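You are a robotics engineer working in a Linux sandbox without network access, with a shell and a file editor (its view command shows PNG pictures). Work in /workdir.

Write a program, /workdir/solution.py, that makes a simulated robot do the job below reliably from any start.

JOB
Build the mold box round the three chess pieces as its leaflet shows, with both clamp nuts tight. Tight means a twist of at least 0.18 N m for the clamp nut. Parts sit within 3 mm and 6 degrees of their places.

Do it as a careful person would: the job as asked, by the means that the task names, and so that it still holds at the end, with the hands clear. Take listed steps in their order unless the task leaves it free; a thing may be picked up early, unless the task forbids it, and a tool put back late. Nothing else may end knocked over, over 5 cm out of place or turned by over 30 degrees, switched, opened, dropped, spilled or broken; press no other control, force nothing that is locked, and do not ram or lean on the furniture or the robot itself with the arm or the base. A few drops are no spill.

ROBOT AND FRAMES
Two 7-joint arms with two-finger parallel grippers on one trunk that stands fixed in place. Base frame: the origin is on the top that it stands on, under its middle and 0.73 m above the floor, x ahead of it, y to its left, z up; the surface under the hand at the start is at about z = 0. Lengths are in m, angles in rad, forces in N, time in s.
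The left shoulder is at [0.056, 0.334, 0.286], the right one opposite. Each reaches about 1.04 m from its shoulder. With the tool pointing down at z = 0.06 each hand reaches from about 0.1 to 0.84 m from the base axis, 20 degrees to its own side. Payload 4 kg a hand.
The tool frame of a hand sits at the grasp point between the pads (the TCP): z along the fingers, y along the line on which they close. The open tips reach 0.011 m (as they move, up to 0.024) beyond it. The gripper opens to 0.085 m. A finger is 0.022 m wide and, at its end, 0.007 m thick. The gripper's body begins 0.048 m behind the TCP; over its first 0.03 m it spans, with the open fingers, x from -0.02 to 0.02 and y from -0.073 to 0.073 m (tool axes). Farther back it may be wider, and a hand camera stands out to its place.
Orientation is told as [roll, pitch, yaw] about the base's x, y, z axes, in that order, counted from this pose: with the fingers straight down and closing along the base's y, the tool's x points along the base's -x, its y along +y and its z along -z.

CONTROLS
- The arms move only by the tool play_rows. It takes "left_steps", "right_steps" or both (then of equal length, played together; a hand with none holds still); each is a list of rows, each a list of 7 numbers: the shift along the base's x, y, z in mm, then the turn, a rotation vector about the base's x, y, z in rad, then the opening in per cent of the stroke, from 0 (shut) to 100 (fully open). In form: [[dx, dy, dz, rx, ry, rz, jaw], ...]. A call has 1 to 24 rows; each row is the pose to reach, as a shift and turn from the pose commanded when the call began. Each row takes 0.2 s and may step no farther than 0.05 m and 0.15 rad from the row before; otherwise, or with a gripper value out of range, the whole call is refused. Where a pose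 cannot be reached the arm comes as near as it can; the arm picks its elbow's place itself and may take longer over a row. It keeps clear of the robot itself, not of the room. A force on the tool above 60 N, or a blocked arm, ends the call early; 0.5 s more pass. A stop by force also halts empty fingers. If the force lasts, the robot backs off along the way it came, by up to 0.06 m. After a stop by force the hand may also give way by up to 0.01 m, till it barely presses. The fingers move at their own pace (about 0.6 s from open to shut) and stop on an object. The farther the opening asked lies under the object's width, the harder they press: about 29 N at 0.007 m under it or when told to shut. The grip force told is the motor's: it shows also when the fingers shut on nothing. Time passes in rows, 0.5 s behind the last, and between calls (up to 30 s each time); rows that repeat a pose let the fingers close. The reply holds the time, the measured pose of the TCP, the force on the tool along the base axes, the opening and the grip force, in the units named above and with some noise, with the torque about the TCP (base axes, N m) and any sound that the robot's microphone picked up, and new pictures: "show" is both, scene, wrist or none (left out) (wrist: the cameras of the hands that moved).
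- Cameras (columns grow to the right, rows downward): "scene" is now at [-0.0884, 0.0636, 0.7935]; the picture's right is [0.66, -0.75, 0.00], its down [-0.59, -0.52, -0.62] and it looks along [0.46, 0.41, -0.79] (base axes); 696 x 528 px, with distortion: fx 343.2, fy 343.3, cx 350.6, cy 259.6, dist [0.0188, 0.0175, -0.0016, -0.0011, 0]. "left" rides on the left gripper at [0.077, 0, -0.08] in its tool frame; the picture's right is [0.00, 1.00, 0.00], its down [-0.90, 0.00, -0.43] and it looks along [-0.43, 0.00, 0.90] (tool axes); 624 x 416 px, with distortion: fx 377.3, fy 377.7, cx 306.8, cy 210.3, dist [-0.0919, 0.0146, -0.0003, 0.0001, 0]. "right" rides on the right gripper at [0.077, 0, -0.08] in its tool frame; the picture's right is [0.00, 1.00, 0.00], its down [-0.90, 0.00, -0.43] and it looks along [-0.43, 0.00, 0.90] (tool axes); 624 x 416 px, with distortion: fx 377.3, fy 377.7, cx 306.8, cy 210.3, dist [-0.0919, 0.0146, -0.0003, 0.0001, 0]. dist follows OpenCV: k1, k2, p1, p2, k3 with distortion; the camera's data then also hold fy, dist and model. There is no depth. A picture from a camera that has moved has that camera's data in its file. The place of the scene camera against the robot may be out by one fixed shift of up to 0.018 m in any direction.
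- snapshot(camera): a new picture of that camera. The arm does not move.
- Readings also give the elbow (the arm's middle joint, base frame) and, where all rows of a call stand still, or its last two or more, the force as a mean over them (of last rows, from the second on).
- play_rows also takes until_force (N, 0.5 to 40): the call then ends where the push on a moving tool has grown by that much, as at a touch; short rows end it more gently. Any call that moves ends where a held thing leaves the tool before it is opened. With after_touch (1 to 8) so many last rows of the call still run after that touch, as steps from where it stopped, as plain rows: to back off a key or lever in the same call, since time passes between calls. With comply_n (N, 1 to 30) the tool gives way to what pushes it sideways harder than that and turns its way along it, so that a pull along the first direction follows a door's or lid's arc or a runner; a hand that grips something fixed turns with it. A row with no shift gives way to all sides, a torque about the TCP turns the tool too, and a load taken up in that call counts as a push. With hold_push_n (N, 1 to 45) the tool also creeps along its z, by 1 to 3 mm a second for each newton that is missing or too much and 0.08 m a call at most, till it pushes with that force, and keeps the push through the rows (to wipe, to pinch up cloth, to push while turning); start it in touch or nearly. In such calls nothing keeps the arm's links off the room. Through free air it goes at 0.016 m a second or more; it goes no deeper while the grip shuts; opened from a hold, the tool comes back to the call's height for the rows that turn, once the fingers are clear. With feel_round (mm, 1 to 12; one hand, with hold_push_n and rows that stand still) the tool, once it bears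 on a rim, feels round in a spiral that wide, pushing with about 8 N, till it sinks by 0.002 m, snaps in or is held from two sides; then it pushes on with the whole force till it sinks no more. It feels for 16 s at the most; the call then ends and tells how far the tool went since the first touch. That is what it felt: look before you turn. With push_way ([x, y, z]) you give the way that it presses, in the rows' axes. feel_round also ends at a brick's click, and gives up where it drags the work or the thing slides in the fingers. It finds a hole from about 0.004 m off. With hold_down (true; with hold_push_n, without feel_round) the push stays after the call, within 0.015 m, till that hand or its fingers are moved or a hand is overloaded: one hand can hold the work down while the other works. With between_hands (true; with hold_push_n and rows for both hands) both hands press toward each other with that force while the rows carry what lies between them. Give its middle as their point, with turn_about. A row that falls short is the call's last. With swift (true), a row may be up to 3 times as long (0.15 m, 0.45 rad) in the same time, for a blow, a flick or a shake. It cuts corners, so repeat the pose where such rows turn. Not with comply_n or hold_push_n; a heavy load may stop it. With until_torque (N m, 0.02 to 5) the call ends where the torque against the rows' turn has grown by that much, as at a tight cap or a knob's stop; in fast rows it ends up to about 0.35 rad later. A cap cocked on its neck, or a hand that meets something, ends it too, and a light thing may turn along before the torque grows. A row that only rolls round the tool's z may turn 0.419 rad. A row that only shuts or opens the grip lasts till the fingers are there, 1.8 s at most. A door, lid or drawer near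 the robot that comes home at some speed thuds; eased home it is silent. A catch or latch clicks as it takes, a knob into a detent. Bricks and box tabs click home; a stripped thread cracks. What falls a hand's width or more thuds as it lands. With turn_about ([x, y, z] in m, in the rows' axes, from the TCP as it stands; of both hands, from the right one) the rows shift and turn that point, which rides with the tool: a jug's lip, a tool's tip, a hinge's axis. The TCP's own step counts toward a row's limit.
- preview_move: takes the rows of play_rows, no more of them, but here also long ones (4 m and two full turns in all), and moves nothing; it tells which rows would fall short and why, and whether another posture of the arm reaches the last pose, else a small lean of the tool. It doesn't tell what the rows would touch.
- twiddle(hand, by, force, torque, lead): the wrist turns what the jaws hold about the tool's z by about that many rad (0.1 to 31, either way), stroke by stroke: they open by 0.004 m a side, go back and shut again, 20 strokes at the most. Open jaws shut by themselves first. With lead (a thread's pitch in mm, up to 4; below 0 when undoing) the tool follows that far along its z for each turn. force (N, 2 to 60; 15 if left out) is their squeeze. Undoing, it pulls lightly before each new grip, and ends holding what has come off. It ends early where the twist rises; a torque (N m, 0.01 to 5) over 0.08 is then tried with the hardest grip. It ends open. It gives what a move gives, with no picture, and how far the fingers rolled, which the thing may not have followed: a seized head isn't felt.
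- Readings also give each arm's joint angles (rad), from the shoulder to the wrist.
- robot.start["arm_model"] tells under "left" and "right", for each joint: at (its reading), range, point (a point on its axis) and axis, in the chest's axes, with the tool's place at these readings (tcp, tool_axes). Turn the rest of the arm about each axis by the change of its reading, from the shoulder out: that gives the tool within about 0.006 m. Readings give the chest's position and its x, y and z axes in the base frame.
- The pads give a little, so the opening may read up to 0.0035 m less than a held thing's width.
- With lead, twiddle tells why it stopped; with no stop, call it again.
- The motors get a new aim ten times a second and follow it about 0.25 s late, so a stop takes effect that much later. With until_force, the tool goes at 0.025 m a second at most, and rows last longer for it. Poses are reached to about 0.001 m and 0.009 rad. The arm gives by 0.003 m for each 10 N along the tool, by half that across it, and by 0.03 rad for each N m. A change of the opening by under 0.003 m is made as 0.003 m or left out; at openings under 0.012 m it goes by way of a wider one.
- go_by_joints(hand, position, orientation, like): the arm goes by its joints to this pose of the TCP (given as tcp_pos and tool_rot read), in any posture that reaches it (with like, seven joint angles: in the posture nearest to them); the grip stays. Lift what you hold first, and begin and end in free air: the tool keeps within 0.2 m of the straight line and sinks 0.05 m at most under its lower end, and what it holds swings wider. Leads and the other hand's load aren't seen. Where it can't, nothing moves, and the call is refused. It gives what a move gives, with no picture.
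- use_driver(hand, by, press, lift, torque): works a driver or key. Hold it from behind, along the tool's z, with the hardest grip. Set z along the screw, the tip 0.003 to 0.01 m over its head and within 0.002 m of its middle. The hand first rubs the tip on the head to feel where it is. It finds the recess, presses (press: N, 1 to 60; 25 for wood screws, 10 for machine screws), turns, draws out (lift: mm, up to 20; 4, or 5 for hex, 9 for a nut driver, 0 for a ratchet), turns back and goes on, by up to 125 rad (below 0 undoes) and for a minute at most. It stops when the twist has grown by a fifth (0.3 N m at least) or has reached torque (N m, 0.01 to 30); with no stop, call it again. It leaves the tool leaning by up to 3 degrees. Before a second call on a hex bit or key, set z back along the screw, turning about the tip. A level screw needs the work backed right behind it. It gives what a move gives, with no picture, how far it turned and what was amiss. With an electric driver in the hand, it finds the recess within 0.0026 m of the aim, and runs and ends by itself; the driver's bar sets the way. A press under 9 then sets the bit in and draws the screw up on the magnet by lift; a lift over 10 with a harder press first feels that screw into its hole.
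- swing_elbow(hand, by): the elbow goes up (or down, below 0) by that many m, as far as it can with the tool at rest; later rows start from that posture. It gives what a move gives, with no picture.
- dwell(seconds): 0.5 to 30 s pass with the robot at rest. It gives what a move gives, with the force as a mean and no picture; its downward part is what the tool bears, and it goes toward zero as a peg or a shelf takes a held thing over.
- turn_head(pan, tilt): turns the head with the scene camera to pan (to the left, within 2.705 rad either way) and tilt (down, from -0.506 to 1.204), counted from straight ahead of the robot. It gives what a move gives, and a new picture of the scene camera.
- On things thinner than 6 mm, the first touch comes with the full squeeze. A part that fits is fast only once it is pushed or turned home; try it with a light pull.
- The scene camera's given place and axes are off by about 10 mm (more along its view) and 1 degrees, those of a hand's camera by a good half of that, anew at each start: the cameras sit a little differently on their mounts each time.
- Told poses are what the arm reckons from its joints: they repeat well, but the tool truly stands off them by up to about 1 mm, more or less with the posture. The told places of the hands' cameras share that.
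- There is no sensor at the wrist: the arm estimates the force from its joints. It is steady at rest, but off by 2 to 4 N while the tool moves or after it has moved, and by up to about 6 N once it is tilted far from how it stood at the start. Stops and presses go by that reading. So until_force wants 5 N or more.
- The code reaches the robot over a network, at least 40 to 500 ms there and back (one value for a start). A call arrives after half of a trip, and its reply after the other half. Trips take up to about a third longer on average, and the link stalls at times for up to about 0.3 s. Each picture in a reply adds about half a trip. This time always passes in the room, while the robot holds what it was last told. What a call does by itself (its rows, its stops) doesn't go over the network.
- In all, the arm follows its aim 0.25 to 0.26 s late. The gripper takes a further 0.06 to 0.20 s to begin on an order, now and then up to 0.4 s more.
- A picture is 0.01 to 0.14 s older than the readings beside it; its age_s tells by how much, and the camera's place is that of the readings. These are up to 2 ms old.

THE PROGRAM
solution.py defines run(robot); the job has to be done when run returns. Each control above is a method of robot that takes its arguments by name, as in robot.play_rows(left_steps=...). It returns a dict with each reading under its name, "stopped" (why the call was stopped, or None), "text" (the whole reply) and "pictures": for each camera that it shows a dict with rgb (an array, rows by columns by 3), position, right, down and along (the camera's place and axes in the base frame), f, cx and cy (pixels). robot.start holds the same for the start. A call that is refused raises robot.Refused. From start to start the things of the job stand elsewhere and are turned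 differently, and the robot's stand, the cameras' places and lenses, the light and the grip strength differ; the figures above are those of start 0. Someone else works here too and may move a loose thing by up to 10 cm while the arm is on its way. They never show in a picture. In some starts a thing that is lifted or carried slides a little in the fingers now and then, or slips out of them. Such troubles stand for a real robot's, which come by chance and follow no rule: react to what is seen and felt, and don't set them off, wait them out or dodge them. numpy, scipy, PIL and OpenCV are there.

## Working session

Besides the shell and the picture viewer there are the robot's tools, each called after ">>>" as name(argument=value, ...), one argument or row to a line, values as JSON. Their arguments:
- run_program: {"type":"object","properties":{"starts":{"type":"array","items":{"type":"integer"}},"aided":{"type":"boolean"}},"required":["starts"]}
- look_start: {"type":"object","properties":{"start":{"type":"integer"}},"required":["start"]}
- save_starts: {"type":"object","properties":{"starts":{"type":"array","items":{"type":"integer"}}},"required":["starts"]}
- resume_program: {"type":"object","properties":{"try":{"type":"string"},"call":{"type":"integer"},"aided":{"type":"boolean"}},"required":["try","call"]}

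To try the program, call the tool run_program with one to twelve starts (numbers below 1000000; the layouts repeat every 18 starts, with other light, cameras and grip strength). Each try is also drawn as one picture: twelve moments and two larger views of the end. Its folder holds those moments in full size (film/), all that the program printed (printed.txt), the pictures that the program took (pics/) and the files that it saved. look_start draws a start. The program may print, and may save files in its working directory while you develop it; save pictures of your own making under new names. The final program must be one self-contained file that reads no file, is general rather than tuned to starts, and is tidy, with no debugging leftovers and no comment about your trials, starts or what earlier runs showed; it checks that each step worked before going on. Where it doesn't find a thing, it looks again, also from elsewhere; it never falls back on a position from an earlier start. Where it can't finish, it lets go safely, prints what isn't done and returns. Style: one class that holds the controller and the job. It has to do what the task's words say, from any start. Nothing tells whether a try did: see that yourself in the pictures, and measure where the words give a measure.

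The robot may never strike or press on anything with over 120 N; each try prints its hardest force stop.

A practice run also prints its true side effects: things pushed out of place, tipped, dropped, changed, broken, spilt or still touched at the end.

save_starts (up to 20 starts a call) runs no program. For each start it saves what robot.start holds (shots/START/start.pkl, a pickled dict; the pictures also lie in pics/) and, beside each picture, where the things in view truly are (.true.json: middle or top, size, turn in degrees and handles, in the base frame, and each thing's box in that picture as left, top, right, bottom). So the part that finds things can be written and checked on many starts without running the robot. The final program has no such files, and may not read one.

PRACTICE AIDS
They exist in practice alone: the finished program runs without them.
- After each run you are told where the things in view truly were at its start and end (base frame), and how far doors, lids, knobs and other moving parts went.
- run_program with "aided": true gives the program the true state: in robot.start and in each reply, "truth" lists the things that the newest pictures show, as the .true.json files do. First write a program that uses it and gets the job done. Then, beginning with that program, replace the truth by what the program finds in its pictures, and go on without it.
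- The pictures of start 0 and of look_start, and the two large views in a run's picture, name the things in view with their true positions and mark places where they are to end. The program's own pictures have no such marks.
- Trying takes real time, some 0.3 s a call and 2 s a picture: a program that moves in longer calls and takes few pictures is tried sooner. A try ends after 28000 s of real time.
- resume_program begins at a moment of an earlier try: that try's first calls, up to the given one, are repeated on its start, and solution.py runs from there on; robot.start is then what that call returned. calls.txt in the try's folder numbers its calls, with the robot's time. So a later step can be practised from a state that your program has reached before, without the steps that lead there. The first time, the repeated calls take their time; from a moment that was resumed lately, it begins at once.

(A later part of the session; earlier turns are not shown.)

```bash
cd /workdir && ls && wc -l src/* && cat dev/build.sh && cat src/00_head.py src/10_geometry.py src/20_models.py
```

```text
dev
pics
runs
shots
solution.py
src
start0
v
   16 src/00_head.py
  131 src/10_geometry.py
  150 src/20_models.py
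  186 src/30_arm.py
  382 src/40_vision.py
  806 src/50_class.py
 1671 total
#!/bin/bash
cd /workdir; cat src/*.py > solution.py; for h in "$@"; do cat dev/$h >> solution.py; done; python3 -c "import ast;ast.parse(open('solution.py').read())"
"""Builds the mold box round the three chess pieces.

The order is the leaflet's: chess pieces, corner posts, walls, top frame, clamp nuts.
Parts are found by their colour and measured by fitting their outlines in the pictures
of the hand cameras, which are first calibrated on the mold base. Each part is looked at
before it is taken, again in the hand over its seat, and once more after it is let go.
"""
from itertools import product
from types import SimpleNamespace

import cv2
import numpy as np
from scipy.optimize import least_squares
from scipy.spatial import Delaunay
from scipy.spatial.transform import Rotation


# ----------------------------------------------------------------------------
# Poses (4 x 4 matrices) and meshes
# ----------------------------------------------------------------------------

UP = np.array([0.0, 0.0, 1.0])
TOOL_DOWN = np.diag([-1.0, 1.0, -1.0])


def pose_of(position=(0, 0, 0), rotation=None):
    pose = np.eye(4)
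    pose[:3, 3] = position
    if rotation is not None:
        pose[:3, :3] = rotation
    return pose


def turn(vector):
    return cv2.Rodrigues(np.asarray(vector, float))[0]


def turn_vector(rotation):
    return Rotation.from_matrix(rotation).as_rotvec()


def flat_pose(x, y, z=0.0, yaw=0.0):
    return pose_of((x, y, z), turn((0, 0, yaw)))


def nudge(six):
    """The pose of a shift (three numbers) and a turn (three more)."""
    return pose_of(six[:3], turn(six[3:]))


def shifted(pose, shift):
    return pose_of(pose[:3, 3] + shift, pose[:3, :3])


def inverse(pose):
    return pose_of(-pose[:3, :3].T @ pose[:3, 3], pose[:3, :3].T)


def carry(pose, points):
    return np.asarray(points) @ pose[:3, :3].T + pose[:3, 3]


def yaw_of(pose):
    return np.arctan2(pose[1, 0], pose[0, 0])


def tilt_of(pose):
    return np.arccos(np.clip(pose[2, 2], -1, 1))


def apart(a, b):
    """Level distance between two poses."""
    return np.hypot(*(a[:2, 3] - b[:2, 3]))


def rectangle(half_x, half_y, x=0.0, y=0.0):
    return np.array([[-1, -1], [1, -1], [1, 1], [-1, 1]]) * [half_x, half_y] + [x, y]


def circle(radius, x=0.0, y=0.0, sides=32):
    angle = np.arange(sides) * 2 * np.pi / sides
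    radius = radius * (1 + np.pi ** 2 / (3 * sides ** 2))
    return radius * np.c_[np.cos(angle), np.sin(angle)] + [x, y]


def solid(shell, *holes, colour):
    """A closed mesh in m from rings (z, anticlockwise polygon) in mm, listed bottom up."""
    points, faces, ends = [], [], ([], [])
    for k, rings in enumerate((shell,) + holes):
        n, first = len(rings[0][1]), len(points)
        for z, polygon in rings:
            points += [(x, y, z) for x, y in polygon]
        for low in range(first, len(points) - n, n):
            for i in range(n):
                a, b = low + i, low + (i + 1) % n
                pair = [(a, b, b + n), (a, b + n, a + n)]
                faces += [face[::-1] for face in pair] if k else pair
        ends[0].append(np.arange(first, first + n))
        ends[1].append(np.arange(len(points) - n, len(points)))
    points = np.array(points, float)
    for loops, order in zip(ends, (-1, 1)):
        index = np.concatenate(loops)
        for face in index[Delaunay(points[index, :2]).simplices]:
            middle = tuple(points[face, :2].mean(0))
            inside = sum(cv2.pointPolygonTest(points[loop, :2].astype("f4"), middle, False) > 0
                         for loop in loops)
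            if inside == 1:
                faces.append(tuple(face[::order]))
    return mesh_of(points / 1000, np.array(faces), np.full(len(faces), colour))


def block(half_x, half_y, low, high, x=0.0, y=0.0, *, colour):
    polygon = rectangle(half_x, half_y, x, y)
    return solid([(low, polygon), (high, polygon)], colour=colour)


def turned(profile, x=0.0, y=0.0, sides=32):
    """The rings of a lathe profile of (z, radius)."""
    return [(z, circle(radius, x, y, sides)) for z, radius in profile]


def mesh_of(points, faces, colours):
    owner = {(face[i], face[(i + 1) % 3]): k for k, face in enumerate(faces) for i in range(3)}
    edges = [(a, b, k, owner[b, a]) for (a, b), k in owner.items() if a < b and (b, a) in owner]
    return SimpleNamespace(points=points, faces=faces, colours=colours, edges=np.array(edges))


def joined(*meshes):
    firsts = np.cumsum([(0, 0)] + [(len(mesh.points), len(mesh.faces)) for mesh in meshes], axis=0)
    return SimpleNamespace(points=np.vstack([mesh.points for mesh in meshes]),
                           faces=np.vstack([mesh.faces + first[0] for mesh, first in zip(meshes, firsts)]),
                           edges=np.vstack([mesh.edges + first.repeat(2) for mesh, first in zip(meshes, firsts)]),
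                           colours=np.concatenate([mesh.colours for mesh in meshes]))


def moved(mesh, pose):
    return SimpleNamespace(**{**vars(mesh), "points": carry(pose, mesh.points)})


def surface_points(mesh, spacing=0.003):
    points = []
    for a, b, c in mesh.points[mesh.faces]:
        steps = int(np.linalg.norm([b - a, c - a, c - b], axis=1).max() / spacing) + 1
        u, v = np.array(np.triu_indices(steps + 1))[:, :, None] / steps
        points.append(a + u * (b - a) + (1 - v) * (c - a))
    points = np.vstack(points)
    return points[np.unique(np.round(points / spacing), axis=0, return_index=True)[1]]


# ----------------------------------------------------------------------------
# The kit. Shapes are given in mm, with the origin in the middle of the underside.
# ----------------------------------------------------------------------------

BLUE, WHITE, PURPLE, GREEN, IVORY, YELLOW, ORANGE, WOOD, SHINY, STEEL, BLACK, PAPER = range(12)

SOCKET_FLOOR, POCKET_FLOOR, BASE_TOP, WALL_TOP, FRAME_TOP, THREAD_TOP, STUD_TOP = 8, 11, 16, 78, 86, 92, 97
SOCKET_X, SOCKET_Y, STUD_X = 68, 36, 102
POCKETS = {"rook": (-39, 18.4), "bishop": (2, 15.9), "pawn": (39, 13.4)}
CORNERS = ((-1, -1), (1, -1), (1, 1), (-1, 1))
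RACK_SLOTS = (("short wall", -60), ("long wall", -20), ("short wall", 20), ("long wall", 60))
RACK_FLOOR, RACK_TOP = 4, 16


def base_mesh():
    holes, floors = [], []
    for a, b in CORNERS:
        at = (a * SOCKET_X, b * SOCKET_Y)
        holes.append([(z, rectangle(half, half, *at))
                      for z, half in ((0, 10.25), (BASE_TOP - 2, 10.25), (BASE_TOP, 11.1))])
        floors.append(block(10.25, 10.25, 1, SOCKET_FLOOR, *at, colour=WHITE))
    for x, radius in POCKETS.values():
        holes.append(turned([(0, radius), (BASE_TOP - 2, radius), (BASE_TOP, radius + 0.85)], x))
        floors.append(solid(turned([(1, radius), (POCKET_FLOOR, radius)], x), colour=WHITE))
    studs = [solid(turned([(BASE_TOP, 3.3), (STUD_TOP, 3.3)], x, sides=8), colour=STEEL)
             for x in (-STUD_X, STUD_X)]
    slab = solid([(z, rectangle(118, 54)) for z in (0, BASE_TOP)], *holes, colour=BLUE)
    return joined(slab, *floors, *studs)


def post_mesh():
    """A post with its grooves toward +x and +y."""
    def section(h, g):
        return np.array([(-h, -h), (h, -h), (h, -g), (5, -g), (5, g), (h, g),
                         (h, h), (g, h), (g, 5), (-g, 5), (-g, h), (-h, h)], float)
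    return solid([(0, section(9, 3)), (1.6, section(10, 3)), (66.5, section(10, 3)),
                  (69, section(8.7, 4.2))], colour=PURPLE)


def wall_mesh(half):
    rings = ((0, half - 3, 1.7), (3, half, 2.5), (59, half, 2.5), (62, half - 3, 1.7))
    return solid([(z, rectangle(x, y)) for z, x, y in rings], colour=ORANGE)


def frame_mesh():
    bevel = ((0, 1.3), (1.5, 0), (6.5, 0), (8, 1.3))
    window = [(z, rectangle(63.8 + more, 31.8 + more)) for z, more in bevel]
    bores = [turned([(z, 3.35 + more) for z, more in bevel], x, sides=12) for x in (-STUD_X, STUD_X)]
    return solid([(z, rectangle(116, 48)) for z in (0, 8)], window, *bores, colour=GREEN)


def leaflet_mesh(foot):
    """A leaflet that leans back from the x axis toward +y, with a foot of this depth."""
    return solid([(0, rectangle(210, foot / 2, 0, foot / 2)), (265, rectangle(210, 1, 0, 134))], colour=PAPER)


def piece_mesh(*profile):
    return solid(turned(profile, sides=20), colour=IVORY)


def pattern_of(face, half, cell, window=(0, 0)):
    """Points in and round a rectangular face, weighed to tell how well a colour fills just that face."""
    grid = np.dstack(np.meshgrid(*(np.arange(step / 2 - h - 3 * cell[0], h + 3 * cell[0], step)
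                                   for h, step in zip(half, cell)))).reshape(-1, 2)
    inside = (np.abs(grid) < half).all(1) & ~(np.abs(grid) < window).all(1)
    points = carry(face, np.c_[grid, np.zeros(len(grid))] / 1000)
    points[:, 2] = np.maximum(points[:, 2].round(4), 0)
    return SimpleNamespace(points=points, cell=cell[0] / 1000,
                           weights=(inside / inside.sum() - ~inside / (~inside).sum()) / 2)


def kind_of(mesh, width=0, holds=(), deep=0, spins=1, turns=1, room=0, floor=2,
            pattern=None, hull=None, face=None, spacing=3):
    """A kind of thing and how it is held.

    width: between the pads; holds: points that the pads close on, `deep` above their tips;
    spins: ways for the hand to face; turns: ways that it fits its seat; room: extra opening;
    floor: the least height of the finger tips.
    """
    low, high = mesh.points.min(0), mesh.points.max(0)
    return SimpleNamespace(
        mesh=mesh, cloud=surface_points(hull or mesh, spacing / 1000), colour=mesh.colours[0], pattern=pattern,
        face=face or mesh, middle=(low + high) / 2, half=(high - low) / 2, width=width / 1000, deep=deep / 1000,
        holds=np.array(holds) / 1000, spins=spins, turns=turns, room=room / 1000, floor=floor / 1000)


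ANY = 24
ROOK_STEM = ((0, 18), (7, 18), (8, 17), (12, 10.8), (36, 9.5), (36.2, 13.5))
LEAFLET_FACE = pose_of((0, 0.067, 0.1325), turn((np.arctan2(265, 134), 0, 0)))
KINDS = {
    "base": kind_of(base_mesh(), spacing=4, pattern=pattern_of(flat_pose(0, 0, BASE_TOP / 1000), (118, 54), (6, 6))),
    "rack": kind_of(block(72, 75.5, 0, RACK_TOP, colour=WOOD), spacing=5,
                    pattern=pattern_of(flat_pose(0, 0, RACK_TOP / 1000), (72, 75), (6, 6))),
    "rest": kind_of(block(112, 48, 0, 12, colour=WOOD), spacing=5),
    "leaflet": kind_of(leaflet_mesh(2), hull=leaflet_mesh(193), spacing=12,
                       pattern=pattern_of(LEAFLET_FACE, (210, 148), (12, 24))),
    "rook": kind_of(piece_mesh(*ROOK_STEM, (44, 13.5), (47, 12)), 27, [(0, 0, 41)], 11, ANY, ANY, 18,
                    face=joined(piece_mesh(*ROOK_STEM, (40, 13.5)), solid(turned([(40, 14), (49, 14)]), colour=BLACK))),
    "bishop": kind_of(piece_mesh((0, 15.5), (7, 15.5), (8, 14.5), (12, 9.6), (33.2, 4.8), (33.4, 8.9),
                                 (35, 8.9), (35.2, 4.5), (40.6, 8.4), (43.6, 8.4), (55, 1.8)),
                      18, [(0, 0, 37)], 11, ANY, ANY, 18),
    "pawn": kind_of(piece_mesh((0, 13), (7, 13), (8, 12), (12, 8.4), (27.2, 4.4), (27.4, 8.9), (29, 8.9),
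                               (29.2, 4), (31.8, 6.6), (34.7, 7.8), (38.1, 7.8), (41, 6.6), (43.2, 4.2),
                               (44.4, 1.4)), 18, [(0, 0, 31)], 11, ANY, ANY, 18),
    "post": kind_of(post_mesh(), 20, [(0, 0, 57)], 12, 4, 1, 18),
    "long wall": kind_of(wall_mesh(62.5), 5, [(0, 0, 54)], 9, 2, 2, 18),
    "short wall": kind_of(wall_mesh(30.5), 5, [(0, 0, 54)], 6, 2, 2, 18),
    "frame": kind_of(frame_mesh(), 16, [(x, y, 4) for x in (0, -22, 22, -40, 40) for y in (-40, 40)], 7, 2, 2, 16,
                     floor=-5, pattern=pattern_of(flat_pose(0, 0, 0.02), (116, 48), (5, 5), (64, 32))),
    "nut": kind_of(solid(turned([(0, 13), (14, 13)], sides=24),
                         turned([(0, 4), (1.5, 3), (12.5, 3), (14, 4)], sides=12), colour=YELLOW),
                   26, [(0, 0, 7)], 2.5, ANY, ANY, 16,
                   face=solid(*(turned([(13.8, radius), (14, radius)], sides=24) for radius in (12.9, 3.8)), colour=SHINY)),
}


SMALL_PARTS = {PURPLE: ("post",), IVORY: ("rook", "bishop", "pawn", "nut")}


def thing_of(kind, pose):
    """A thing on the table; `seen_from` is the distance of the look that placed it."""
    return SimpleNamespace(kind=kind, pose=pose, seen_from=np.inf, sure=False, failed=[])


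def body_of(thing):
    return KINDS[thing.kind].mesh, thing.pose


def middle_of(thing):
    return carry(thing.pose, KINDS[thing.kind].middle)


def seat_of(kind, x, y, z, quarter_turns, mouth, stop=None):
    """A part's place on the base, and how far above that it first meets its guide and stops sliding in."""
    return SimpleNamespace(kind=kind, pose=flat_pose(x / 1000, y / 1000, z / 1000, quarter_turns * np.pi / 2),
                           depth=(mouth - z) / 1000, stop=((stop or z) - z) / 1000, part=None)


def leaflet_steps():
    return [
        [seat_of(kind, x, 0, POCKET_FLOOR, 0, BASE_TOP) for kind, (x, _) in POCKETS.items()],
        [seat_of("post", a * SOCKET_X, b * SOCKET_Y, SOCKET_FLOOR, k, BASE_TOP)
         for k, (a, b) in enumerate(CORNERS)],
        [seat_of("short wall", x, 0, BASE_TOP, 1, WALL_TOP - 1) for x in (-SOCKET_X, SOCKET_X)]
        + [seat_of("long wall", 0, y, BASE_TOP, 0, WALL_TOP - 1) for y in (-SOCKET_Y, SOCKET_Y)],
        [seat_of("frame", 0, 0, WALL_TOP, 0, STUD_TOP)],
        [seat_of("nut", x, 0, FRAME_TOP, 0, STUD_TOP, THREAD_TOP) for x in (-STUD_X, STUD_X)],
    ]
```

```bash
cd /workdir && cat src/30_arm.py src/40_vision.py
```

```text
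# ----------------------------------------------------------------------------
# Gripper and arm
# ----------------------------------------------------------------------------

HANDS = ("left", "right")
STROKE = 0.085
CAMERA_AT = np.array([0.077, 0.0, -0.08])
CAMERA_LOOKS = np.array([-0.43, 0.0, 0.903])


def tip_reach(opening):
    """How far the finger tips stand beyond the TCP."""
    return np.sqrt(0.0575 ** 2 - (opening / 2 - 0.0057) ** 2) - 0.033


def gripper_boxes(opening):
    """The gripper as boxes (middle, half size) in the tool frame; the fingers come first."""
    inner, tip = opening * 500, tip_reach(opening) * 1000
    finger = [(11, inner, inner + 7.5, tip - 38, tip), (8, inner + 7, inner + 14, tip - 40, tip - 9),
              (14, inner, inner + 32, tip - 58, tip - 38)]
    spans = [(-x, x, side * a, side * b, low, high) for x, a, b, low, high in finger for side in (-1, 1)]
    spans += [(-20, 20, -max(66, inner + 32), max(66, inner + 32), -95, min(tip - 58, -40)),
              (-45, 45, -45, 45, -330, -80), (-62, -38, -18, 18, -112, -68),
              (40, 104, -20, 20, -115, -70), (40, 95, -48, 48, -162, -132)]
    spans = np.array(spans).reshape(-1, 3, 2) / 1000
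    return spans.mean(2), np.abs(np.diff(spans)[..., 0]) / 2


def finger_mesh(opening):
    middles, halves = (1000 * array[:6] for array in gripper_boxes(opening))
    return joined(*(block(h[0] + 1, h[1] + 0.5, m[2] - h[2], m[2] + h[2] + 1, m[0], m[1], colour=BLACK)
                    for m, h in zip(middles, halves)))


def box_gap(pose, boxes, cloud, within=0.04):
    """The least distance, up to `within`, between points and boxes that ride on a pose."""
    middles, halves = boxes
    points = carry(inverse(pose), cloud)
    near = (points > (middles - halves).min(0) - within) & (points < (middles + halves).max(0) + within)
    beyond = np.abs(points[near.all(1)][:, None] - middles) - halves
    gaps = np.linalg.norm(np.maximum(beyond, 0), axis=2) + np.minimum(beyond.max(2), 0)
    return gaps.min(initial=within)


def lowest(pose, boxes):
    middles, halves = boxes
    return (carry(pose, middles)[:, 2] - halves @ np.abs(pose[2, :3])).min()


def tool_rotation(yaw, pitch=0.0, roll=0.0):
    return Rotation.from_euler("xyz", (roll, pitch, yaw)).as_matrix() @ TOOL_DOWN


def tool_angles(pose):
    """Roll, pitch and yaw as the robot tells them."""
    return Rotation.from_matrix(pose[:3, :3] @ TOOL_DOWN).as_euler("xyz")


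def arm_of(model, chest):
    points = carry(chest, model["point"])
    axes = np.array(model["axis"]) @ chest[:3, :3].T
    tool = chest @ pose_of(model["tcp"], Rotation.from_matrix(np.array(model["tool_axes"]).T).as_matrix())
    return SimpleNamespace(at=np.array(model["at"]), limits=np.array(model["range"]), points=points,
                           axes=axes / np.linalg.norm(axes, axis=1)[:, None], tool=tool, shoulder=points[1])


def forward(arm, joints):
    """The tool's pose and its Jacobian."""
    rotation, shift, points, axes = np.eye(3), np.zeros(3), [], []
    for point, axis, angle in zip(arm.points, arm.axes, joints - arm.at):
        points.append(rotation @ point + shift)
        axes.append(rotation @ axis)
        rotation = rotation @ turn(axis * angle)
        shift = points[-1] - rotation @ point
    tool = pose_of(shift, rotation) @ arm.tool
    return tool, np.vstack([np.cross(axes, tool[:3, 3] - np.array(points)).T, np.array(axes).T])


def follow(arm, joints, pose, rounds, mobility=np.ones(7)):
    """The joints that reach a pose by the least motion, or None."""
    for _ in range(rounds):
        tool, jacobian = forward(arm, joints)
        error = np.r_[pose[:3, 3] - tool[:3, 3], cv2.Rodrigues(pose[:3, :3] @ tool[:3, :3].T)[0][:, 0]]
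        if np.abs(error).max() < 0.001:
            return joints
        jacobian = jacobian * mobility
        step = jacobian.T @ np.linalg.solve(jacobian @ jacobian.T + 1e-4 * np.eye(6), error)
        joints = joints + step * min(1, 0.6 / np.abs(step).max())
    return None


def slack(arm, joints):
    """How far the joints are from their ends; a nearly straight elbow counts as an end."""
    if joints is None:
        return -1.0
    return min((joints - arm.limits[:, 0]).min(), (arm.limits[:, 1] - joints).min(), (joints[3] - 0.2) / 2)


def upright_posture(arm, pose):
    """The joints for a pose with the elbow up, or None."""
    wrist = pose[:3, 3] - pose[:3, 2] * np.linalg.norm(arm.points[5] - arm.tool[:3, 3]) - arm.shoulder
    if not 0.235 < np.linalg.norm(wrist) < 0.735:
        return None
    bearing, way = np.arctan2(wrist[1], wrist[0]), np.sign(arm.axes[0, 2])
    seed = [way * bearing, 0.6, 0, 1.6, 0, 0.95, np.pi - way * (bearing - tool_angles(pose)[2])]
    joints = follow(arm, np.array(seed), pose, 25, np.array([1, 1, 0, 1, 1, 1, 1]))
    return None if joints is None else (joints + np.pi) % (2 * np.pi) - np.pi


def route(start, goal, height, extra_turn, pivot=None):
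    """Poses up to a height, across (straight, or round a pivot) and down to the goal."""
    first, last = tool_angles(start), tool_angles(goal)
    last[2] = first[2] + (last[2] - first[2] + np.pi) % (2 * np.pi) - np.pi + extra_turn
    a, b = (np.r_[pose[:2, 3], max(height, pose[2, 3])] for pose in (start, goal))
    path = line(start, pose_of(a, start[:3, :3]))
    count = int(max(np.linalg.norm(b - a) / 0.012, np.abs(last - first).max() / 0.06)) + 1
    for t in np.arange(1, count + 1) / count:
        at = a + t * (b - a)
        if pivot is not None:
            u, v = (complex(*(end[:2] - pivot[:2])) for end in (a, b))
            spot = np.exp(np.log(u) + t * (np.log(v) - np.log(u)))
            at[:2] = pivot[:2] + [spot.real, spot.imag]
        path.append(pose_of(at, tool_rotation(*(first + t * (last - first))[::-1])))
    return path + line(path[-1], goal)[1:]


def between(a, b, t):
    rotation = turn(t * turn_vector(b[:3, :3] @ a[:3, :3].T)) @ a[:3, :3]
    return pose_of(a[:3, 3] + t * (b[:3, 3] - a[:3, 3]), rotation)


def step_between(a, b):
    """The shift and the turn from one pose to another, in base axes."""
    return np.r_[b[:3, 3] - a[:3, 3], turn_vector(b[:3, :3] @ a[:3, :3].T)]


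def line(start, goal):
    step = step_between(start, goal)
    count = int(max(np.linalg.norm(step[:3]) / 0.012, np.linalg.norm(step[3:]) / 0.06)) + 1
    return [between(start, goal, t) for t in np.arange(count + 1) / count]


def paced(path, stride, eased):
    """One pose per row along a path, at most `stride` m and 0.125 rad apart."""
    steps = np.array([step_between(a, b) for a, b in zip(path, path[1:])])
    cost = np.maximum(np.linalg.norm(steps[:, :3], axis=1) / stride, np.linalg.norm(steps[:, 3:], axis=1) / 0.125)
    marks = np.r_[0, np.cumsum(cost + 1e-6)]
    speeds = np.ones(int(np.ceil(marks[-1])))
    if eased:
        speeds = np.r_[0.4, speeds, 0.4]
    places = np.interp(np.cumsum(speeds) / speeds.sum() * marks[-1], marks, np.arange(len(path)))
    lows = np.minimum(places.astype(int), len(path) - 2)
    return [between(path[k], path[k + 1], at - k) for k, at in zip(lows, places)]


def rod(a, b, radius):
    """Points on a rod with round ends."""
    k = np.arange(100) + 0.5
    ring = np.sqrt(1 - (1 - k / 50) ** 2)
    ball = radius * np.c_[ring * np.cos(2.4 * k), ring * np.sin(2.4 * k), 1 - k / 50]
    return (np.linspace(a, b, int(np.linalg.norm(np.subtract(a, b)) / 0.03) + 2)[:, None] + ball).reshape(-1, 3)


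def trunk_cloud(arms):
    """Points on the trunk, the mast and the arms' columns."""
    return np.vstack([rod((0, 0, 0), (0, 0, 0.3), 0.055), rod((-0.05, 0, 0.3), (-0.05, 0, 0.8), 0.04)]
                     + [rod(arm.points[0] * [1, 1, 0], arm.shoulder - 0.04 * UP, 0.055) for arm in arms]
                     + [rod(arm.shoulder, arm.shoulder, 0.075) for arm in arms])


def aimed_tool(target, distance, yaw, slant):
    """The tool's pose when its camera has the target a little above the middle of its picture."""
    sight = np.array([-0.3, 0.0, 0.954])
    rotation = tool_rotation(yaw, 0.305 - slant)
    return pose_of(target - rotation @ (distance * sight + CAMERA_AT), rotation)


def grasps_of(kind, lean):
    """Poses of the tool in a part's frame, as (spin, how far off its middle, pose)."""
    for hold, spin in product(kind.holds, range(kind.spins)):
        rotation = tool_rotation(2 * np.pi * spin / kind.spins, lean)
        pose = pose_of(hold - rotation[:, 2] * (tip_reach(kind.width) - kind.deep), rotation)
        low = lowest(pose, gripper_boxes(kind.width))
        yield spin, abs(hold[0]), shifted(pose, UP * max(0, kind.floor - low))


# ----------------------------------------------------------------------------
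# Vision. A body is a pair (mesh, pose); a view is a picture without distortion.
# ----------------------------------------------------------------------------

# The mix of red, green and blue that falls off at the rim of each colour.
EDGE_KEYS = {BLUE: (-1, 0, 1), WHITE: (1, 0, 0), PURPLE: (0.8, -1, 0.2), GREEN: (-0.5, 1, -0.5),
             IVORY: (1, 0, -1), YELLOW: (1, 0, -1), ORANGE: (1, -0.5, -0.5), WOOD: (1, 0, -1),
             PAPER: (0.2, 0.2, 0.2), SHINY: (0, 0, 0)}
# Least hue, greatest hue and least saturation.
HUES = {BLUE: (205, 240, 0.3), PURPLE: (246, 290, 0.22), GREEN: (105, 160, 0.2), IVORY: (32, 58, 0.12),
        YELLOW: (32, 58, 0.16), ORANGE: (18, 42, 0.35), WOOD: (18, 45, 0.2)}
# BLENDS[a, b]: a thing of colour a can't be made out next to one of colour b; the last column is the table.
BLENDS = np.eye(PAPER + 1, PAPER + 2, dtype=bool)
BLENDS[:, [STEEL, BLACK, PAPER]] = True
BLENDS[np.ix_([IVORY, YELLOW, WOOD], [IVORY, YELLOW, ORANGE, WOOD])] = True


def colour_cast(rgb):
    """The commonest near-grey of a picture, as a share of its green."""
    pixels = cv2.blur(rgb.astype("f4"), (5, 5))[::4, ::4].reshape(-1, 3)
    pixels = pixels[(pixels.min(1) > 35) & (pixels.max(1) < 240)]
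    casts, cast = np.log(pixels / pixels[:, 1:2]), np.zeros(3)
    for radius in (0.22, 0.12, 0.07, 0.05, 0.04):
        near = casts[np.linalg.norm(casts - cast, axis=1) < radius]
        if len(near) > 50:
            cast = np.median(near, axis=0)
    return np.exp(cast)


def view_of(picture, cast):
    height, width = picture["rgb"].shape[:2]
    f, border = picture["f"], np.array([28, 18])
    lens = np.array([[f, 0, picture["cx"]], [0, picture.get("fy", f), picture["cy"]], [0, 0, 1]])
    centre = lens[:2, 2] + border
    u, v = cv2.initUndistortRectifyMap(
        lens, np.array(picture.get("dist", np.zeros(5)), float), None,
        np.array([[f, 0, centre[0]], [0, f, centre[1]], [0, 0, 1]]),
        (width + 2 * border[0], height + 2 * border[1]), cv2.CV_32FC1)
    rgb = cv2.remap((picture["rgb"] / cast).astype("f4"), u, v, cv2.INTER_CUBIC, borderMode=cv2.BORDER_REPLICATE)
    axes = np.array([picture["right"], picture["down"], picture["along"]]).T
    told = pose_of(picture["position"], Rotation.from_matrix(axes).as_matrix())
    hsv = cv2.cvtColor(cv2.GaussianBlur(np.maximum(rgb, 0), (0, 0), 0.9) / 255, cv2.COLOR_RGB2HSV)
    return SimpleNamespace(rgb=rgb, hsv=hsv, f=f, centre=centre, told=told, pose=told, fingers=[],
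                           valid=(u > 1) & (u < width - 2) & (v > 1) & (v < height - 2))


def grown(mask, pixels):
    return cv2.dilate(mask.astype("u1"), np.ones((2 * pixels + 1,) * 2)) > 0


def paper_mask(view):
    """Where a picture is bright and has print on it."""
    grey = view.rgb.mean(2)
    blank = cv2.morphologyEx(grey, cv2.MORPH_CLOSE, np.ones((7, 7)))
    bright = blank > 1.35 * np.percentile(grey[view.valid], 30)
    printed = grown(bright & (grey < 0.7 * blank), 14) & bright & (view.hsv[..., 1] < 0.3)
    return ~grown(~grown(printed, 8), 8) & view.valid


def colour_mask(view, colour):
    if colour == PAPER:
        return paper_mask(view)
    low, high, vivid = HUES[colour]
    hue, saturation, value = np.moveaxis(view.hsv, 2, 0)
    return (hue > low) & (hue < high) & (saturation > vivid) & (saturation * value > 0.035) & view.valid


def flatten(view, points):
    """Pixels of points in the camera's frame."""
    return points[..., :2] / np.maximum(points[..., 2:], 1e-3) * view.f + view.centre


def project(view, points):
    return flatten(view, carry(inverse(view.pose), points))


def on_level(view, pixel, z):
    ray = view.pose[:3, :3] @ np.r_[(np.asarray(pixel) - view.centre) / view.f, 1]
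    return view.pose[:3, 3] + ray * (z - view.pose[2, 3]) / min(ray[2], -0.05)


def sample(image, pixels):
    grid = pixels.astype("f4")
    return cv2.remap(image.astype("f4", copy=False), grid[..., 0], grid[..., 1], cv2.INTER_LINEAR)


def front_faces(view, bodies):
    """The triangles that face the camera, in its frame, and their colours."""
    corners = np.concatenate([carry(inverse(view.pose) @ pose, mesh.points)[mesh.faces] for mesh, pose in bodies])
    front = np.linalg.det(corners) < -1e-14
    return corners[front], np.concatenate([mesh.colours for mesh, _ in bodies])[front]


def first_hit(view, corners, pixels):
    """For each pixel the nearest triangle (or -1) and its depth."""
    flat = flatten(view, corners)
    near = np.flatnonzero(((flat.max(1) >= pixels.min(0)) & (flat.min(1) <= pixels.max(0))).all(1)
                          | (corners[..., 2].min(1) < 0.001))
    if not len(near):
        return np.full(len(pixels), -1), np.full(len(pixels), np.inf)
    rays = np.c_[(pixels - view.centre) / view.f, np.ones(len(pixels))].astype("f4")
    maps = np.linalg.inv(corners[near]).astype("f4")
    a, b, c = (rays @ maps[:, :, k].T for k in range(3))
    nearness = (a + b + c) * ((a >= 0) & (b >= 0) & (c >= 0))
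    best = nearness.max(1)
    return np.where(best > 0, near[nearness.argmax(1)], -1), 1 / np.maximum(best, 1e-6)


def silhouette(view, bodies):
    mask = np.zeros(view.valid.shape, "u1")
    if bodies:
        corners = front_faces(view, bodies)[0]
        corners = corners[corners[..., 2].min(1) > 0.01]
        for triangle in np.round(flatten(view, corners) * 8).astype("i4"):
            cv2.fillConvexPoly(mask, triangle, 1, shift=3)
    return mask > 0


def outline(view, mesh, pose, others, count=260):
    """Points on a body's rim that are in sight, with the outward normal in the picture."""
    points = carry(inverse(view.pose) @ pose, mesh.points)
    front = np.linalg.det(points[mesh.faces]) < 0
    a, b, face, other = mesh.edges.T
    rim = (front[face] != front[other]) & (np.minimum(points[a, 2], points[b, 2]) > 0.03)
    rim &= np.isin(mesh.colours[face], list(EDGE_KEYS))
    a, b, colour = np.where(front[face], a, b)[rim], np.where(front[face], b, a)[rim], mesh.colours[face[rim]]
    run = flatten(view, points[b]) - flatten(view, points[a])
    length = np.hypot(*run.T) + 1e-9
    spacing = np.clip(length.sum() / (3 * count), 1.5, 5.0)
    along = np.arange(spacing / 2, length.sum(), spacing)
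    k = np.searchsorted(np.cumsum(length), along)
    t = 1 + (along - np.cumsum(length)[k]) / length[k]
    t = (t * points[a[k], 2] / (t * points[a[k], 2] + (1 - t) * points[b[k], 2]))[:, None]
    spots = points[a[k]] * (1 - t) + points[b[k]] * t
    pixels = flatten(view, spots)
    inside = ((pixels > 5) & (pixels < np.array(view.valid.shape[::-1]) - 6)).all(1)
    k, spots, pixels = k[inside], spots[inside], pixels[inside]
    normals, seen = np.c_[-run[k, 1], run[k, 0]] / length[k, None], np.ones(len(k), bool)
    if len(k):
        corners, colours = front_faces(view, [(mesh, pose)] + others + view.fingers)
        colours = np.r_[colours, -1]
        seen = first_hit(view, corners, pixels + 0.05 * normals)[1] > spots[:, 2] - 0.001
        for offset in (-2, -1, 1, 3):
            beside = pixels + offset * normals
            there = colours[first_hit(view, corners, beside)[0]]
            seen &= there == colour[k] if offset < 0 else ~BLENDS[colour[k], there]
            seen &= view.valid[beside[:, 1].astype(int), beside[:, 0].astype(int)]
    return SimpleNamespace(points=carry(inverse(pose) @ view.pose, spots[seen]), pixels=pixels[seen],
                           normals=normals[seen], colours=colour[k][seen])


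def find_edges(view, rim, reach):
    """How far along its normal each rim point has an edge in the picture, and how clear that is."""
    steps = np.arange(-reach - 1.5, reach + 1.51, 0.5)
    lines = rim.pixels[:, None] + steps[:, None] * rim.normals[:, None]
    sideways = (rim.normals[:, ::-1] * [1, -1])[:, None]
    profiles = np.mean([sample(view.rgb, lines + side * sideways) for side in (-1.2, 0, 1.2)], axis=0)
    profiles = (profiles[:, 1:] + profiles[:, :-1]) / 2
    key = np.einsum("nsc,nc->ns", profiles, np.array([EDGE_KEYS[colour] for colour in rim.colours]))
    light = np.where(rim.colours[:, None] == PAPER, 1, profiles.sum(2) + 1)
    # This is nought where only the shading changes.
    drop = (key[:, :-3] * light[:, 3:] - key[:, 3:] * light[:, :-3]) / light.mean(1, keepdims=True)
    change = np.linalg.norm(profiles[:, :-3] - profiles[:, 3:], axis=2) / 2
    drop = np.where(rim.colours[:, None] == SHINY, change, drop)
    before, here, after, offsets = drop[:, :-2], drop[:, 1:-1], drop[:, 2:], steps[3:-3]
    peaks = np.where((here >= before) & (here > after), here, 0)
    best = np.arange(len(key)), (peaks * np.exp(-0.5 * (offsets / reach) ** 2)).argmax(1)
    bend = np.minimum(before[best] - 2 * here[best] + after[best], -1e-6)
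    offset = offsets[best[1]] + np.clip(0.25 * (before[best] - after[best]) / bend, -0.25, 0.25)
    return offset, np.clip((peaks[best] - 3) / 8, 0, 1)


def fit(views, mesh, pose, doubt, others=(), reaches=(8, 4, 2.5), axes=None):
    """Moves a body till its rim lies on the edges in the pictures.

    doubt: how far it may be from `pose` (three shifts and three turns, about the pose `axes`).
    The result's support is the share of the rim that the pictures bear out.
    """
    axes = pose_of(pose[:3, 3]) if axes is None else axes
    local, state = inverse(axes) @ pose, np.zeros(7)
    scale = np.r_[doubt, 0.25]
    result = SimpleNamespace(pose=pose, support=0.0, count=0, miss=np.inf)
    for reach in reaches:
        rows, offsets, weights = [], [], []
        for view in views:
            rim = outline(view, mesh, result.pose, list(others))
            if len(rim.pixels):
                offset, weight = find_edges(view, rim, reach)
                seen = carry(inverse(view.pose) @ result.pose, rim.points)
                pull = np.c_[rim.normals, -(rim.normals * seen[:, :2]).sum(1) / seen[:, 2]] * view.f / seen[:, 2:]
                pull = pull @ (view.pose[:3, :3].T @ axes[:3, :3])
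                lever = carry(inverse(axes) @ result.pose, rim.points) - state[:3]
                rows.append(np.c_[pull, np.cross(lever, pull), rim.colours != WHITE])
                offsets.append(offset - state[6] * (rim.colours != WHITE))
                weights.append(weight)
        if sum(map(len, rows)) < 12:
            return SimpleNamespace(pose=pose, support=0.0, count=0, miss=np.inf)
        rows, offsets, weights = np.vstack(rows) * scale, np.concatenate(offsets), np.concatenate(weights)
        trust, step = min(1.0, 60 / len(rows)) / 0.3 ** 2, np.zeros(7)
        for width in np.geomspace(reach, max(0.5, reach / 5), 5):
            robust = trust * weights / (1 + ((offsets - rows @ step) / width) ** 2) ** 2
            step = np.linalg.solve((rows.T * robust) @ rows + np.eye(7), (rows.T * robust) @ offsets - state / scale)
        state = state + step * scale
        misses = np.abs(offsets - rows @ step)
        result = SimpleNamespace(pose=axes @ nudge(state[:6]) @ local, count=len(rows),
                                 support=np.mean((misses < 1.0) & (weights > 0.2)),
                                 miss=np.mean(np.where(weights > 0.2, np.minimum(misses, 2), 2)))
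    return result


def doubt_of(level, height, tilt, yaw):
    """Doubts in mm and degrees as the six numbers that `fit` takes."""
    return np.r_[np.array([level, level, height]) / 1000, np.radians([tilt, tilt, yaw])]


def agreement(view, mesh, pose, others=()):
    """How well a body's colour fills just its shape in a picture, and the share of it that is in sight."""
    points = carry(inverse(view.pose) @ pose, mesh.points)
    if points[:, 2].max() < 0.05:
        return 0.0, 0.0
    size = np.array(view.valid.shape[::-1])
    flat = np.clip(flatten(view, points), -size, 2 * size)
    step = max(np.sqrt(np.ptp(flat, axis=0).prod() / 900), 1)
    grid = np.dstack(np.meshgrid(*(np.arange(low - 3 * step, high + 3 * step, step)
                                   for low, high in zip(flat.min(0), flat.max(0)))))
    pixels, own = grid.reshape(-1, 2), front_faces(view, [(mesh, pose)])[0]
    shape = first_hit(view, own, pixels)[0] >= 0
    corners, colours = front_faces(view, [(mesh, pose)] + list(others) + view.fingers)
    hit = first_hit(view, corners, pixels)[0]
    colour, there = mesh.colours[0], np.r_[colours, -1][hit]
    valid = sample(view.valid, grid).ravel() > 0.9
    mine = (hit >= 0) & (hit < len(own)) & (there == colour) & valid
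    round_it = grown(shape.reshape(grid.shape[:2]), 3).ravel() & ~mine & ~BLENDS[colour, there] & valid
    coloured = sample(colour_mask(view, colour), grid).ravel() > 0.5
    return ((coloured & mine).sum() / max((mine | coloured & round_it).sum(), 1),
            mine.sum() / max(shape.sum(), 1))


def search(views, kind, others=()):
    """The level pose at which a kind's pattern agrees best with the pictures, and how well (up to 1)."""
    pattern, fields, layers = kind.pattern, [], []
    for view in views:
        known = view.valid & ~silhouette(view, list(others) + view.fingers)
        fields.append(np.dstack([(2.0 * colour_mask(view, kind.colour) - 1) * known, known]).astype("f4"))
    xs, ys = np.arange(-0.3, 0.95, pattern.cell), np.arange(-1.1, 1.1, pattern.cell)
    for z in np.unique(pattern.points[:, 2]):
        ground = np.dstack(np.meshgrid(xs, ys, z))
        total = sum(sample(field, project(view, ground)) for view, field in zip(views, fields))
        layers.append((total[..., 0] / np.maximum(total[..., 1], 1), pattern.points[:, 2] == z))
    half = int(np.linalg.norm(pattern.points[:, :2], axis=1).max() / pattern.cell) + 1
    best = (None, -np.inf)
    for yaw in np.radians(np.arange(0, 180 if len(layers) == 1 else 360, 4)):
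        u, v = np.round(pattern.points @ turn((0, 0, yaw))[:2].T / pattern.cell).astype(int).T + half
        scores = 0
        for layer, rows in layers:
            kernel = np.zeros((2 * half + 1,) * 2, "f4")
            np.add.at(kernel, (v[rows], u[rows]), pattern.weights[rows])
            scores = scores + cv2.filter2D(layer, -1, kernel, borderType=cv2.BORDER_CONSTANT)
        row, column = np.unravel_index(scores.argmax(), scores.shape)
        if scores[row, column] > best[1]:
            best = (flat_pose(xs[column], ys[row], 0, yaw), scores[row, column])
    return best


def blobs(view, colour, bodies):
    """The middles of patches of a colour, of a small part's size, that the bodies don't account for."""
    alike = [body for body in bodies if BLENDS[colour, body[0].colours[0]]]
    mask = colour_mask(view, colour) & ~grown(silhouette(view, alike + view.fingers), 3)
    stats, middles = cv2.connectedComponentsWithStats(grown(~grown(~mask, 1), 1).astype("u1"))[2:]
    found = []
    for area, middle in zip(stats[1:, cv2.CC_STAT_AREA], middles[1:]):
        distance = np.linalg.norm(on_level(view, middle, 0.02) - view.pose[:3, 3])
        if distance < 0.6 and 0.012 < np.sqrt(area) * distance / view.f < 0.07:
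            found.append(middle)
    return found


def turned_by_grooves(view, pose):
    """A post's pose, turned so that its grooves lie where the picture has them, and how plain that is."""
    patch = np.array([(x, y, 69) for x in (6.2, 7.2, 8.2) for y in (-1.5, 0, 1.5)]) / 1000
    turns = [pose @ flat_pose(0, 0, 0, k * np.pi / 2) for k in range(4)]
    top = np.median(sample(view.rgb, project(view, carry(pose, patch - [0.0072, 0, 0]))[None])[0], axis=0)
    unlike = np.array([np.linalg.norm(sample(view.rgb, project(view, carry(way, patch))[None])[0] - top, axis=1).mean()
                       for way in turns]) / (np.linalg.norm(top) + 1)
    pairs = np.log(unlike + 0.03) + np.log(np.roll(unlike, -1) + 0.03)
    return turns[pairs.argmax()], pairs.max() - np.sort(pairs)[-2]


def has_bore(view, pose):
    """Whether the top of a nut at this pose is darker in its middle."""
    bore, ring = (np.median(sample(view.rgb, project(view, carry(pose, np.c_[circle(radius), np.full(32, 14)] / 1000))[None])
                            .sum(2)) for radius in (1.8, 8))
    return bore < 0.7 * ring


def recognise(view, pixel, names, z, others):
    """The upright small part that best explains the patch round a pixel, as (kind, pose), or None."""
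    options = []
    for name in names:
        kind = KINDS[name]
        spot = on_level(view, pixel, z + kind.cloud[:, 2].mean())
        for yaw in (0, 0.52, 1.05) if name == "post" else (0,):
            doubt = doubt_of(8, 0.2, 0.05, 15 if name == "post" else 0.01)
            result = fit([view], kind.mesh, flat_pose(*spot[:2], z, yaw), doubt, others, (10, 5, 2.5))
            if name == "nut":
                result = fit([view], kind.face, result.pose, doubt, others, (4, 3, 2.5))
            score, in_sight = agreement(view, kind.mesh, result.pose, others)
            if in_sight < 0.6 or score < 0.65 or result.support < 0.4:
                continue
            if name != "nut":
                options.append((score - 0.15 * result.miss, name, result.pose))
            elif result.support > 0.65 and has_bore(view, result.pose):
                return name, result.pose
    return max(options, key=lambda option: option[0])[1:] if options else None


def shows_wall(view, wall, others):
    """Whether a wall's top edge is where it should be, or None where it is hidden."""
    kind = KINDS[wall.kind]
    points = carry(wall.pose, np.linspace(-0.85, 0.85, 21)[:, None] * [kind.half[0], 0, 0] + 2 * kind.middle)
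    pixels = project(view, points)
    depths = first_hit(view, front_faces(view, others + view.fingers)[0], pixels)[1]
    seen = (sample(view.valid, pixels[None])[0] > 0.9) & (depths > carry(inverse(view.pose), points)[:, 2] - 0.002)
    vivid = colour_mask(view, ORANGE) & (view.hsv[..., 1] > 0.6)
    return bool(sample(grown(vivid, 1), pixels[None])[0, seen].mean() > 0.4) if seen.sum() > 8 else None


def shows_part(view, part, others):
    """Whether a picture from close above bears out a loose part's pose, which is refined by it."""
    if "wall" in part.kind:
        return shows_wall(view, part, others) is not False
    result = fit([view], KINDS[part.kind].face, part.pose, doubt_of(1.2, 0.3, 0.1, 1), others, (6, 3, 2.5))
    if result.support > 0.6:
        part.pose = result.pose
    return result.support > 0.4 or result.count < 30


def fit_rack(views, pose, others):
    """The rack and the walls in it, or nothing. Of its four ways round, one has the walls on the vivid orange."""
    options = []
    for k in range(4):
        rack = pose @ flat_pose(0, 0, 0, k * np.pi / 2)
        for reaches in ((10, 5), (4, 2.5)):
            walls = [thing_of(kind, rack @ flat_pose(0, y / 1000, RACK_FLOOR / 1000)) for kind, y in RACK_SLOTS]
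            bodies = [body_of(wall) for wall in walls]
            result = fit(views, KINDS["rack"].mesh, rack, doubt_of(8, 0.3, 0.1, 4), others + bodies, reaches)
            rack = result.pose
        vivid = np.concatenate([view.hsv[..., 1][silhouette(view, bodies) & view.valid] for view in views])
        if result.support > 0.5 and len(vivid):
            options.append((vivid.mean(), [thing_of("rack", rack)] + walls))
    return max(options, key=lambda option: option[0], default=(0, []))[1]


def fit_frame(views, pose, others):
    result = fit(views, KINDS["frame"].mesh, shifted(pose, 0.012 * UP), doubt_of(8, 5, 6, 4), others, (12, 8, 4, 2.5))
    return [thing_of("frame", result.pose)] if result.support > 0.5 else []


def solve_mounts(sightings, guess):
    """The base's pose and each camera's true pose on its told one, and the error that is left.

    sightings: (hand, the camera's told pose, the base's pose as that camera saw it).
    """
    hands = sorted({hand for hand, _, _ in sightings})
    corners = np.c_[rectangle(0.1, 0.05), np.zeros(4)]

    def unpack(x):
        return (guess @ flat_pose(x[0], x[1], 0, x[2]),
                {hand: nudge(x[3 + 6 * k:9 + 6 * k]) for k, hand in enumerate(hands)})

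    def errors(x):
        base, mounts = unpack(x)
        return np.array([carry(told @ mounts[hand] @ seen, corners) - carry(base, corners)
                         for hand, told, seen in sightings])

    def residuals(x):
        return np.r_[errors(x).ravel() / 0.001, x[3:] / np.tile([0.006, 0.006, 0.01, 0.01, 0.01, 0.01], len(hands))]

    x = least_squares(residuals, np.zeros(3 + 6 * len(hands)), x_scale=0.01).x
    return (*unpack(x), np.linalg.norm(errors(x), axis=2).mean(1).max())
```

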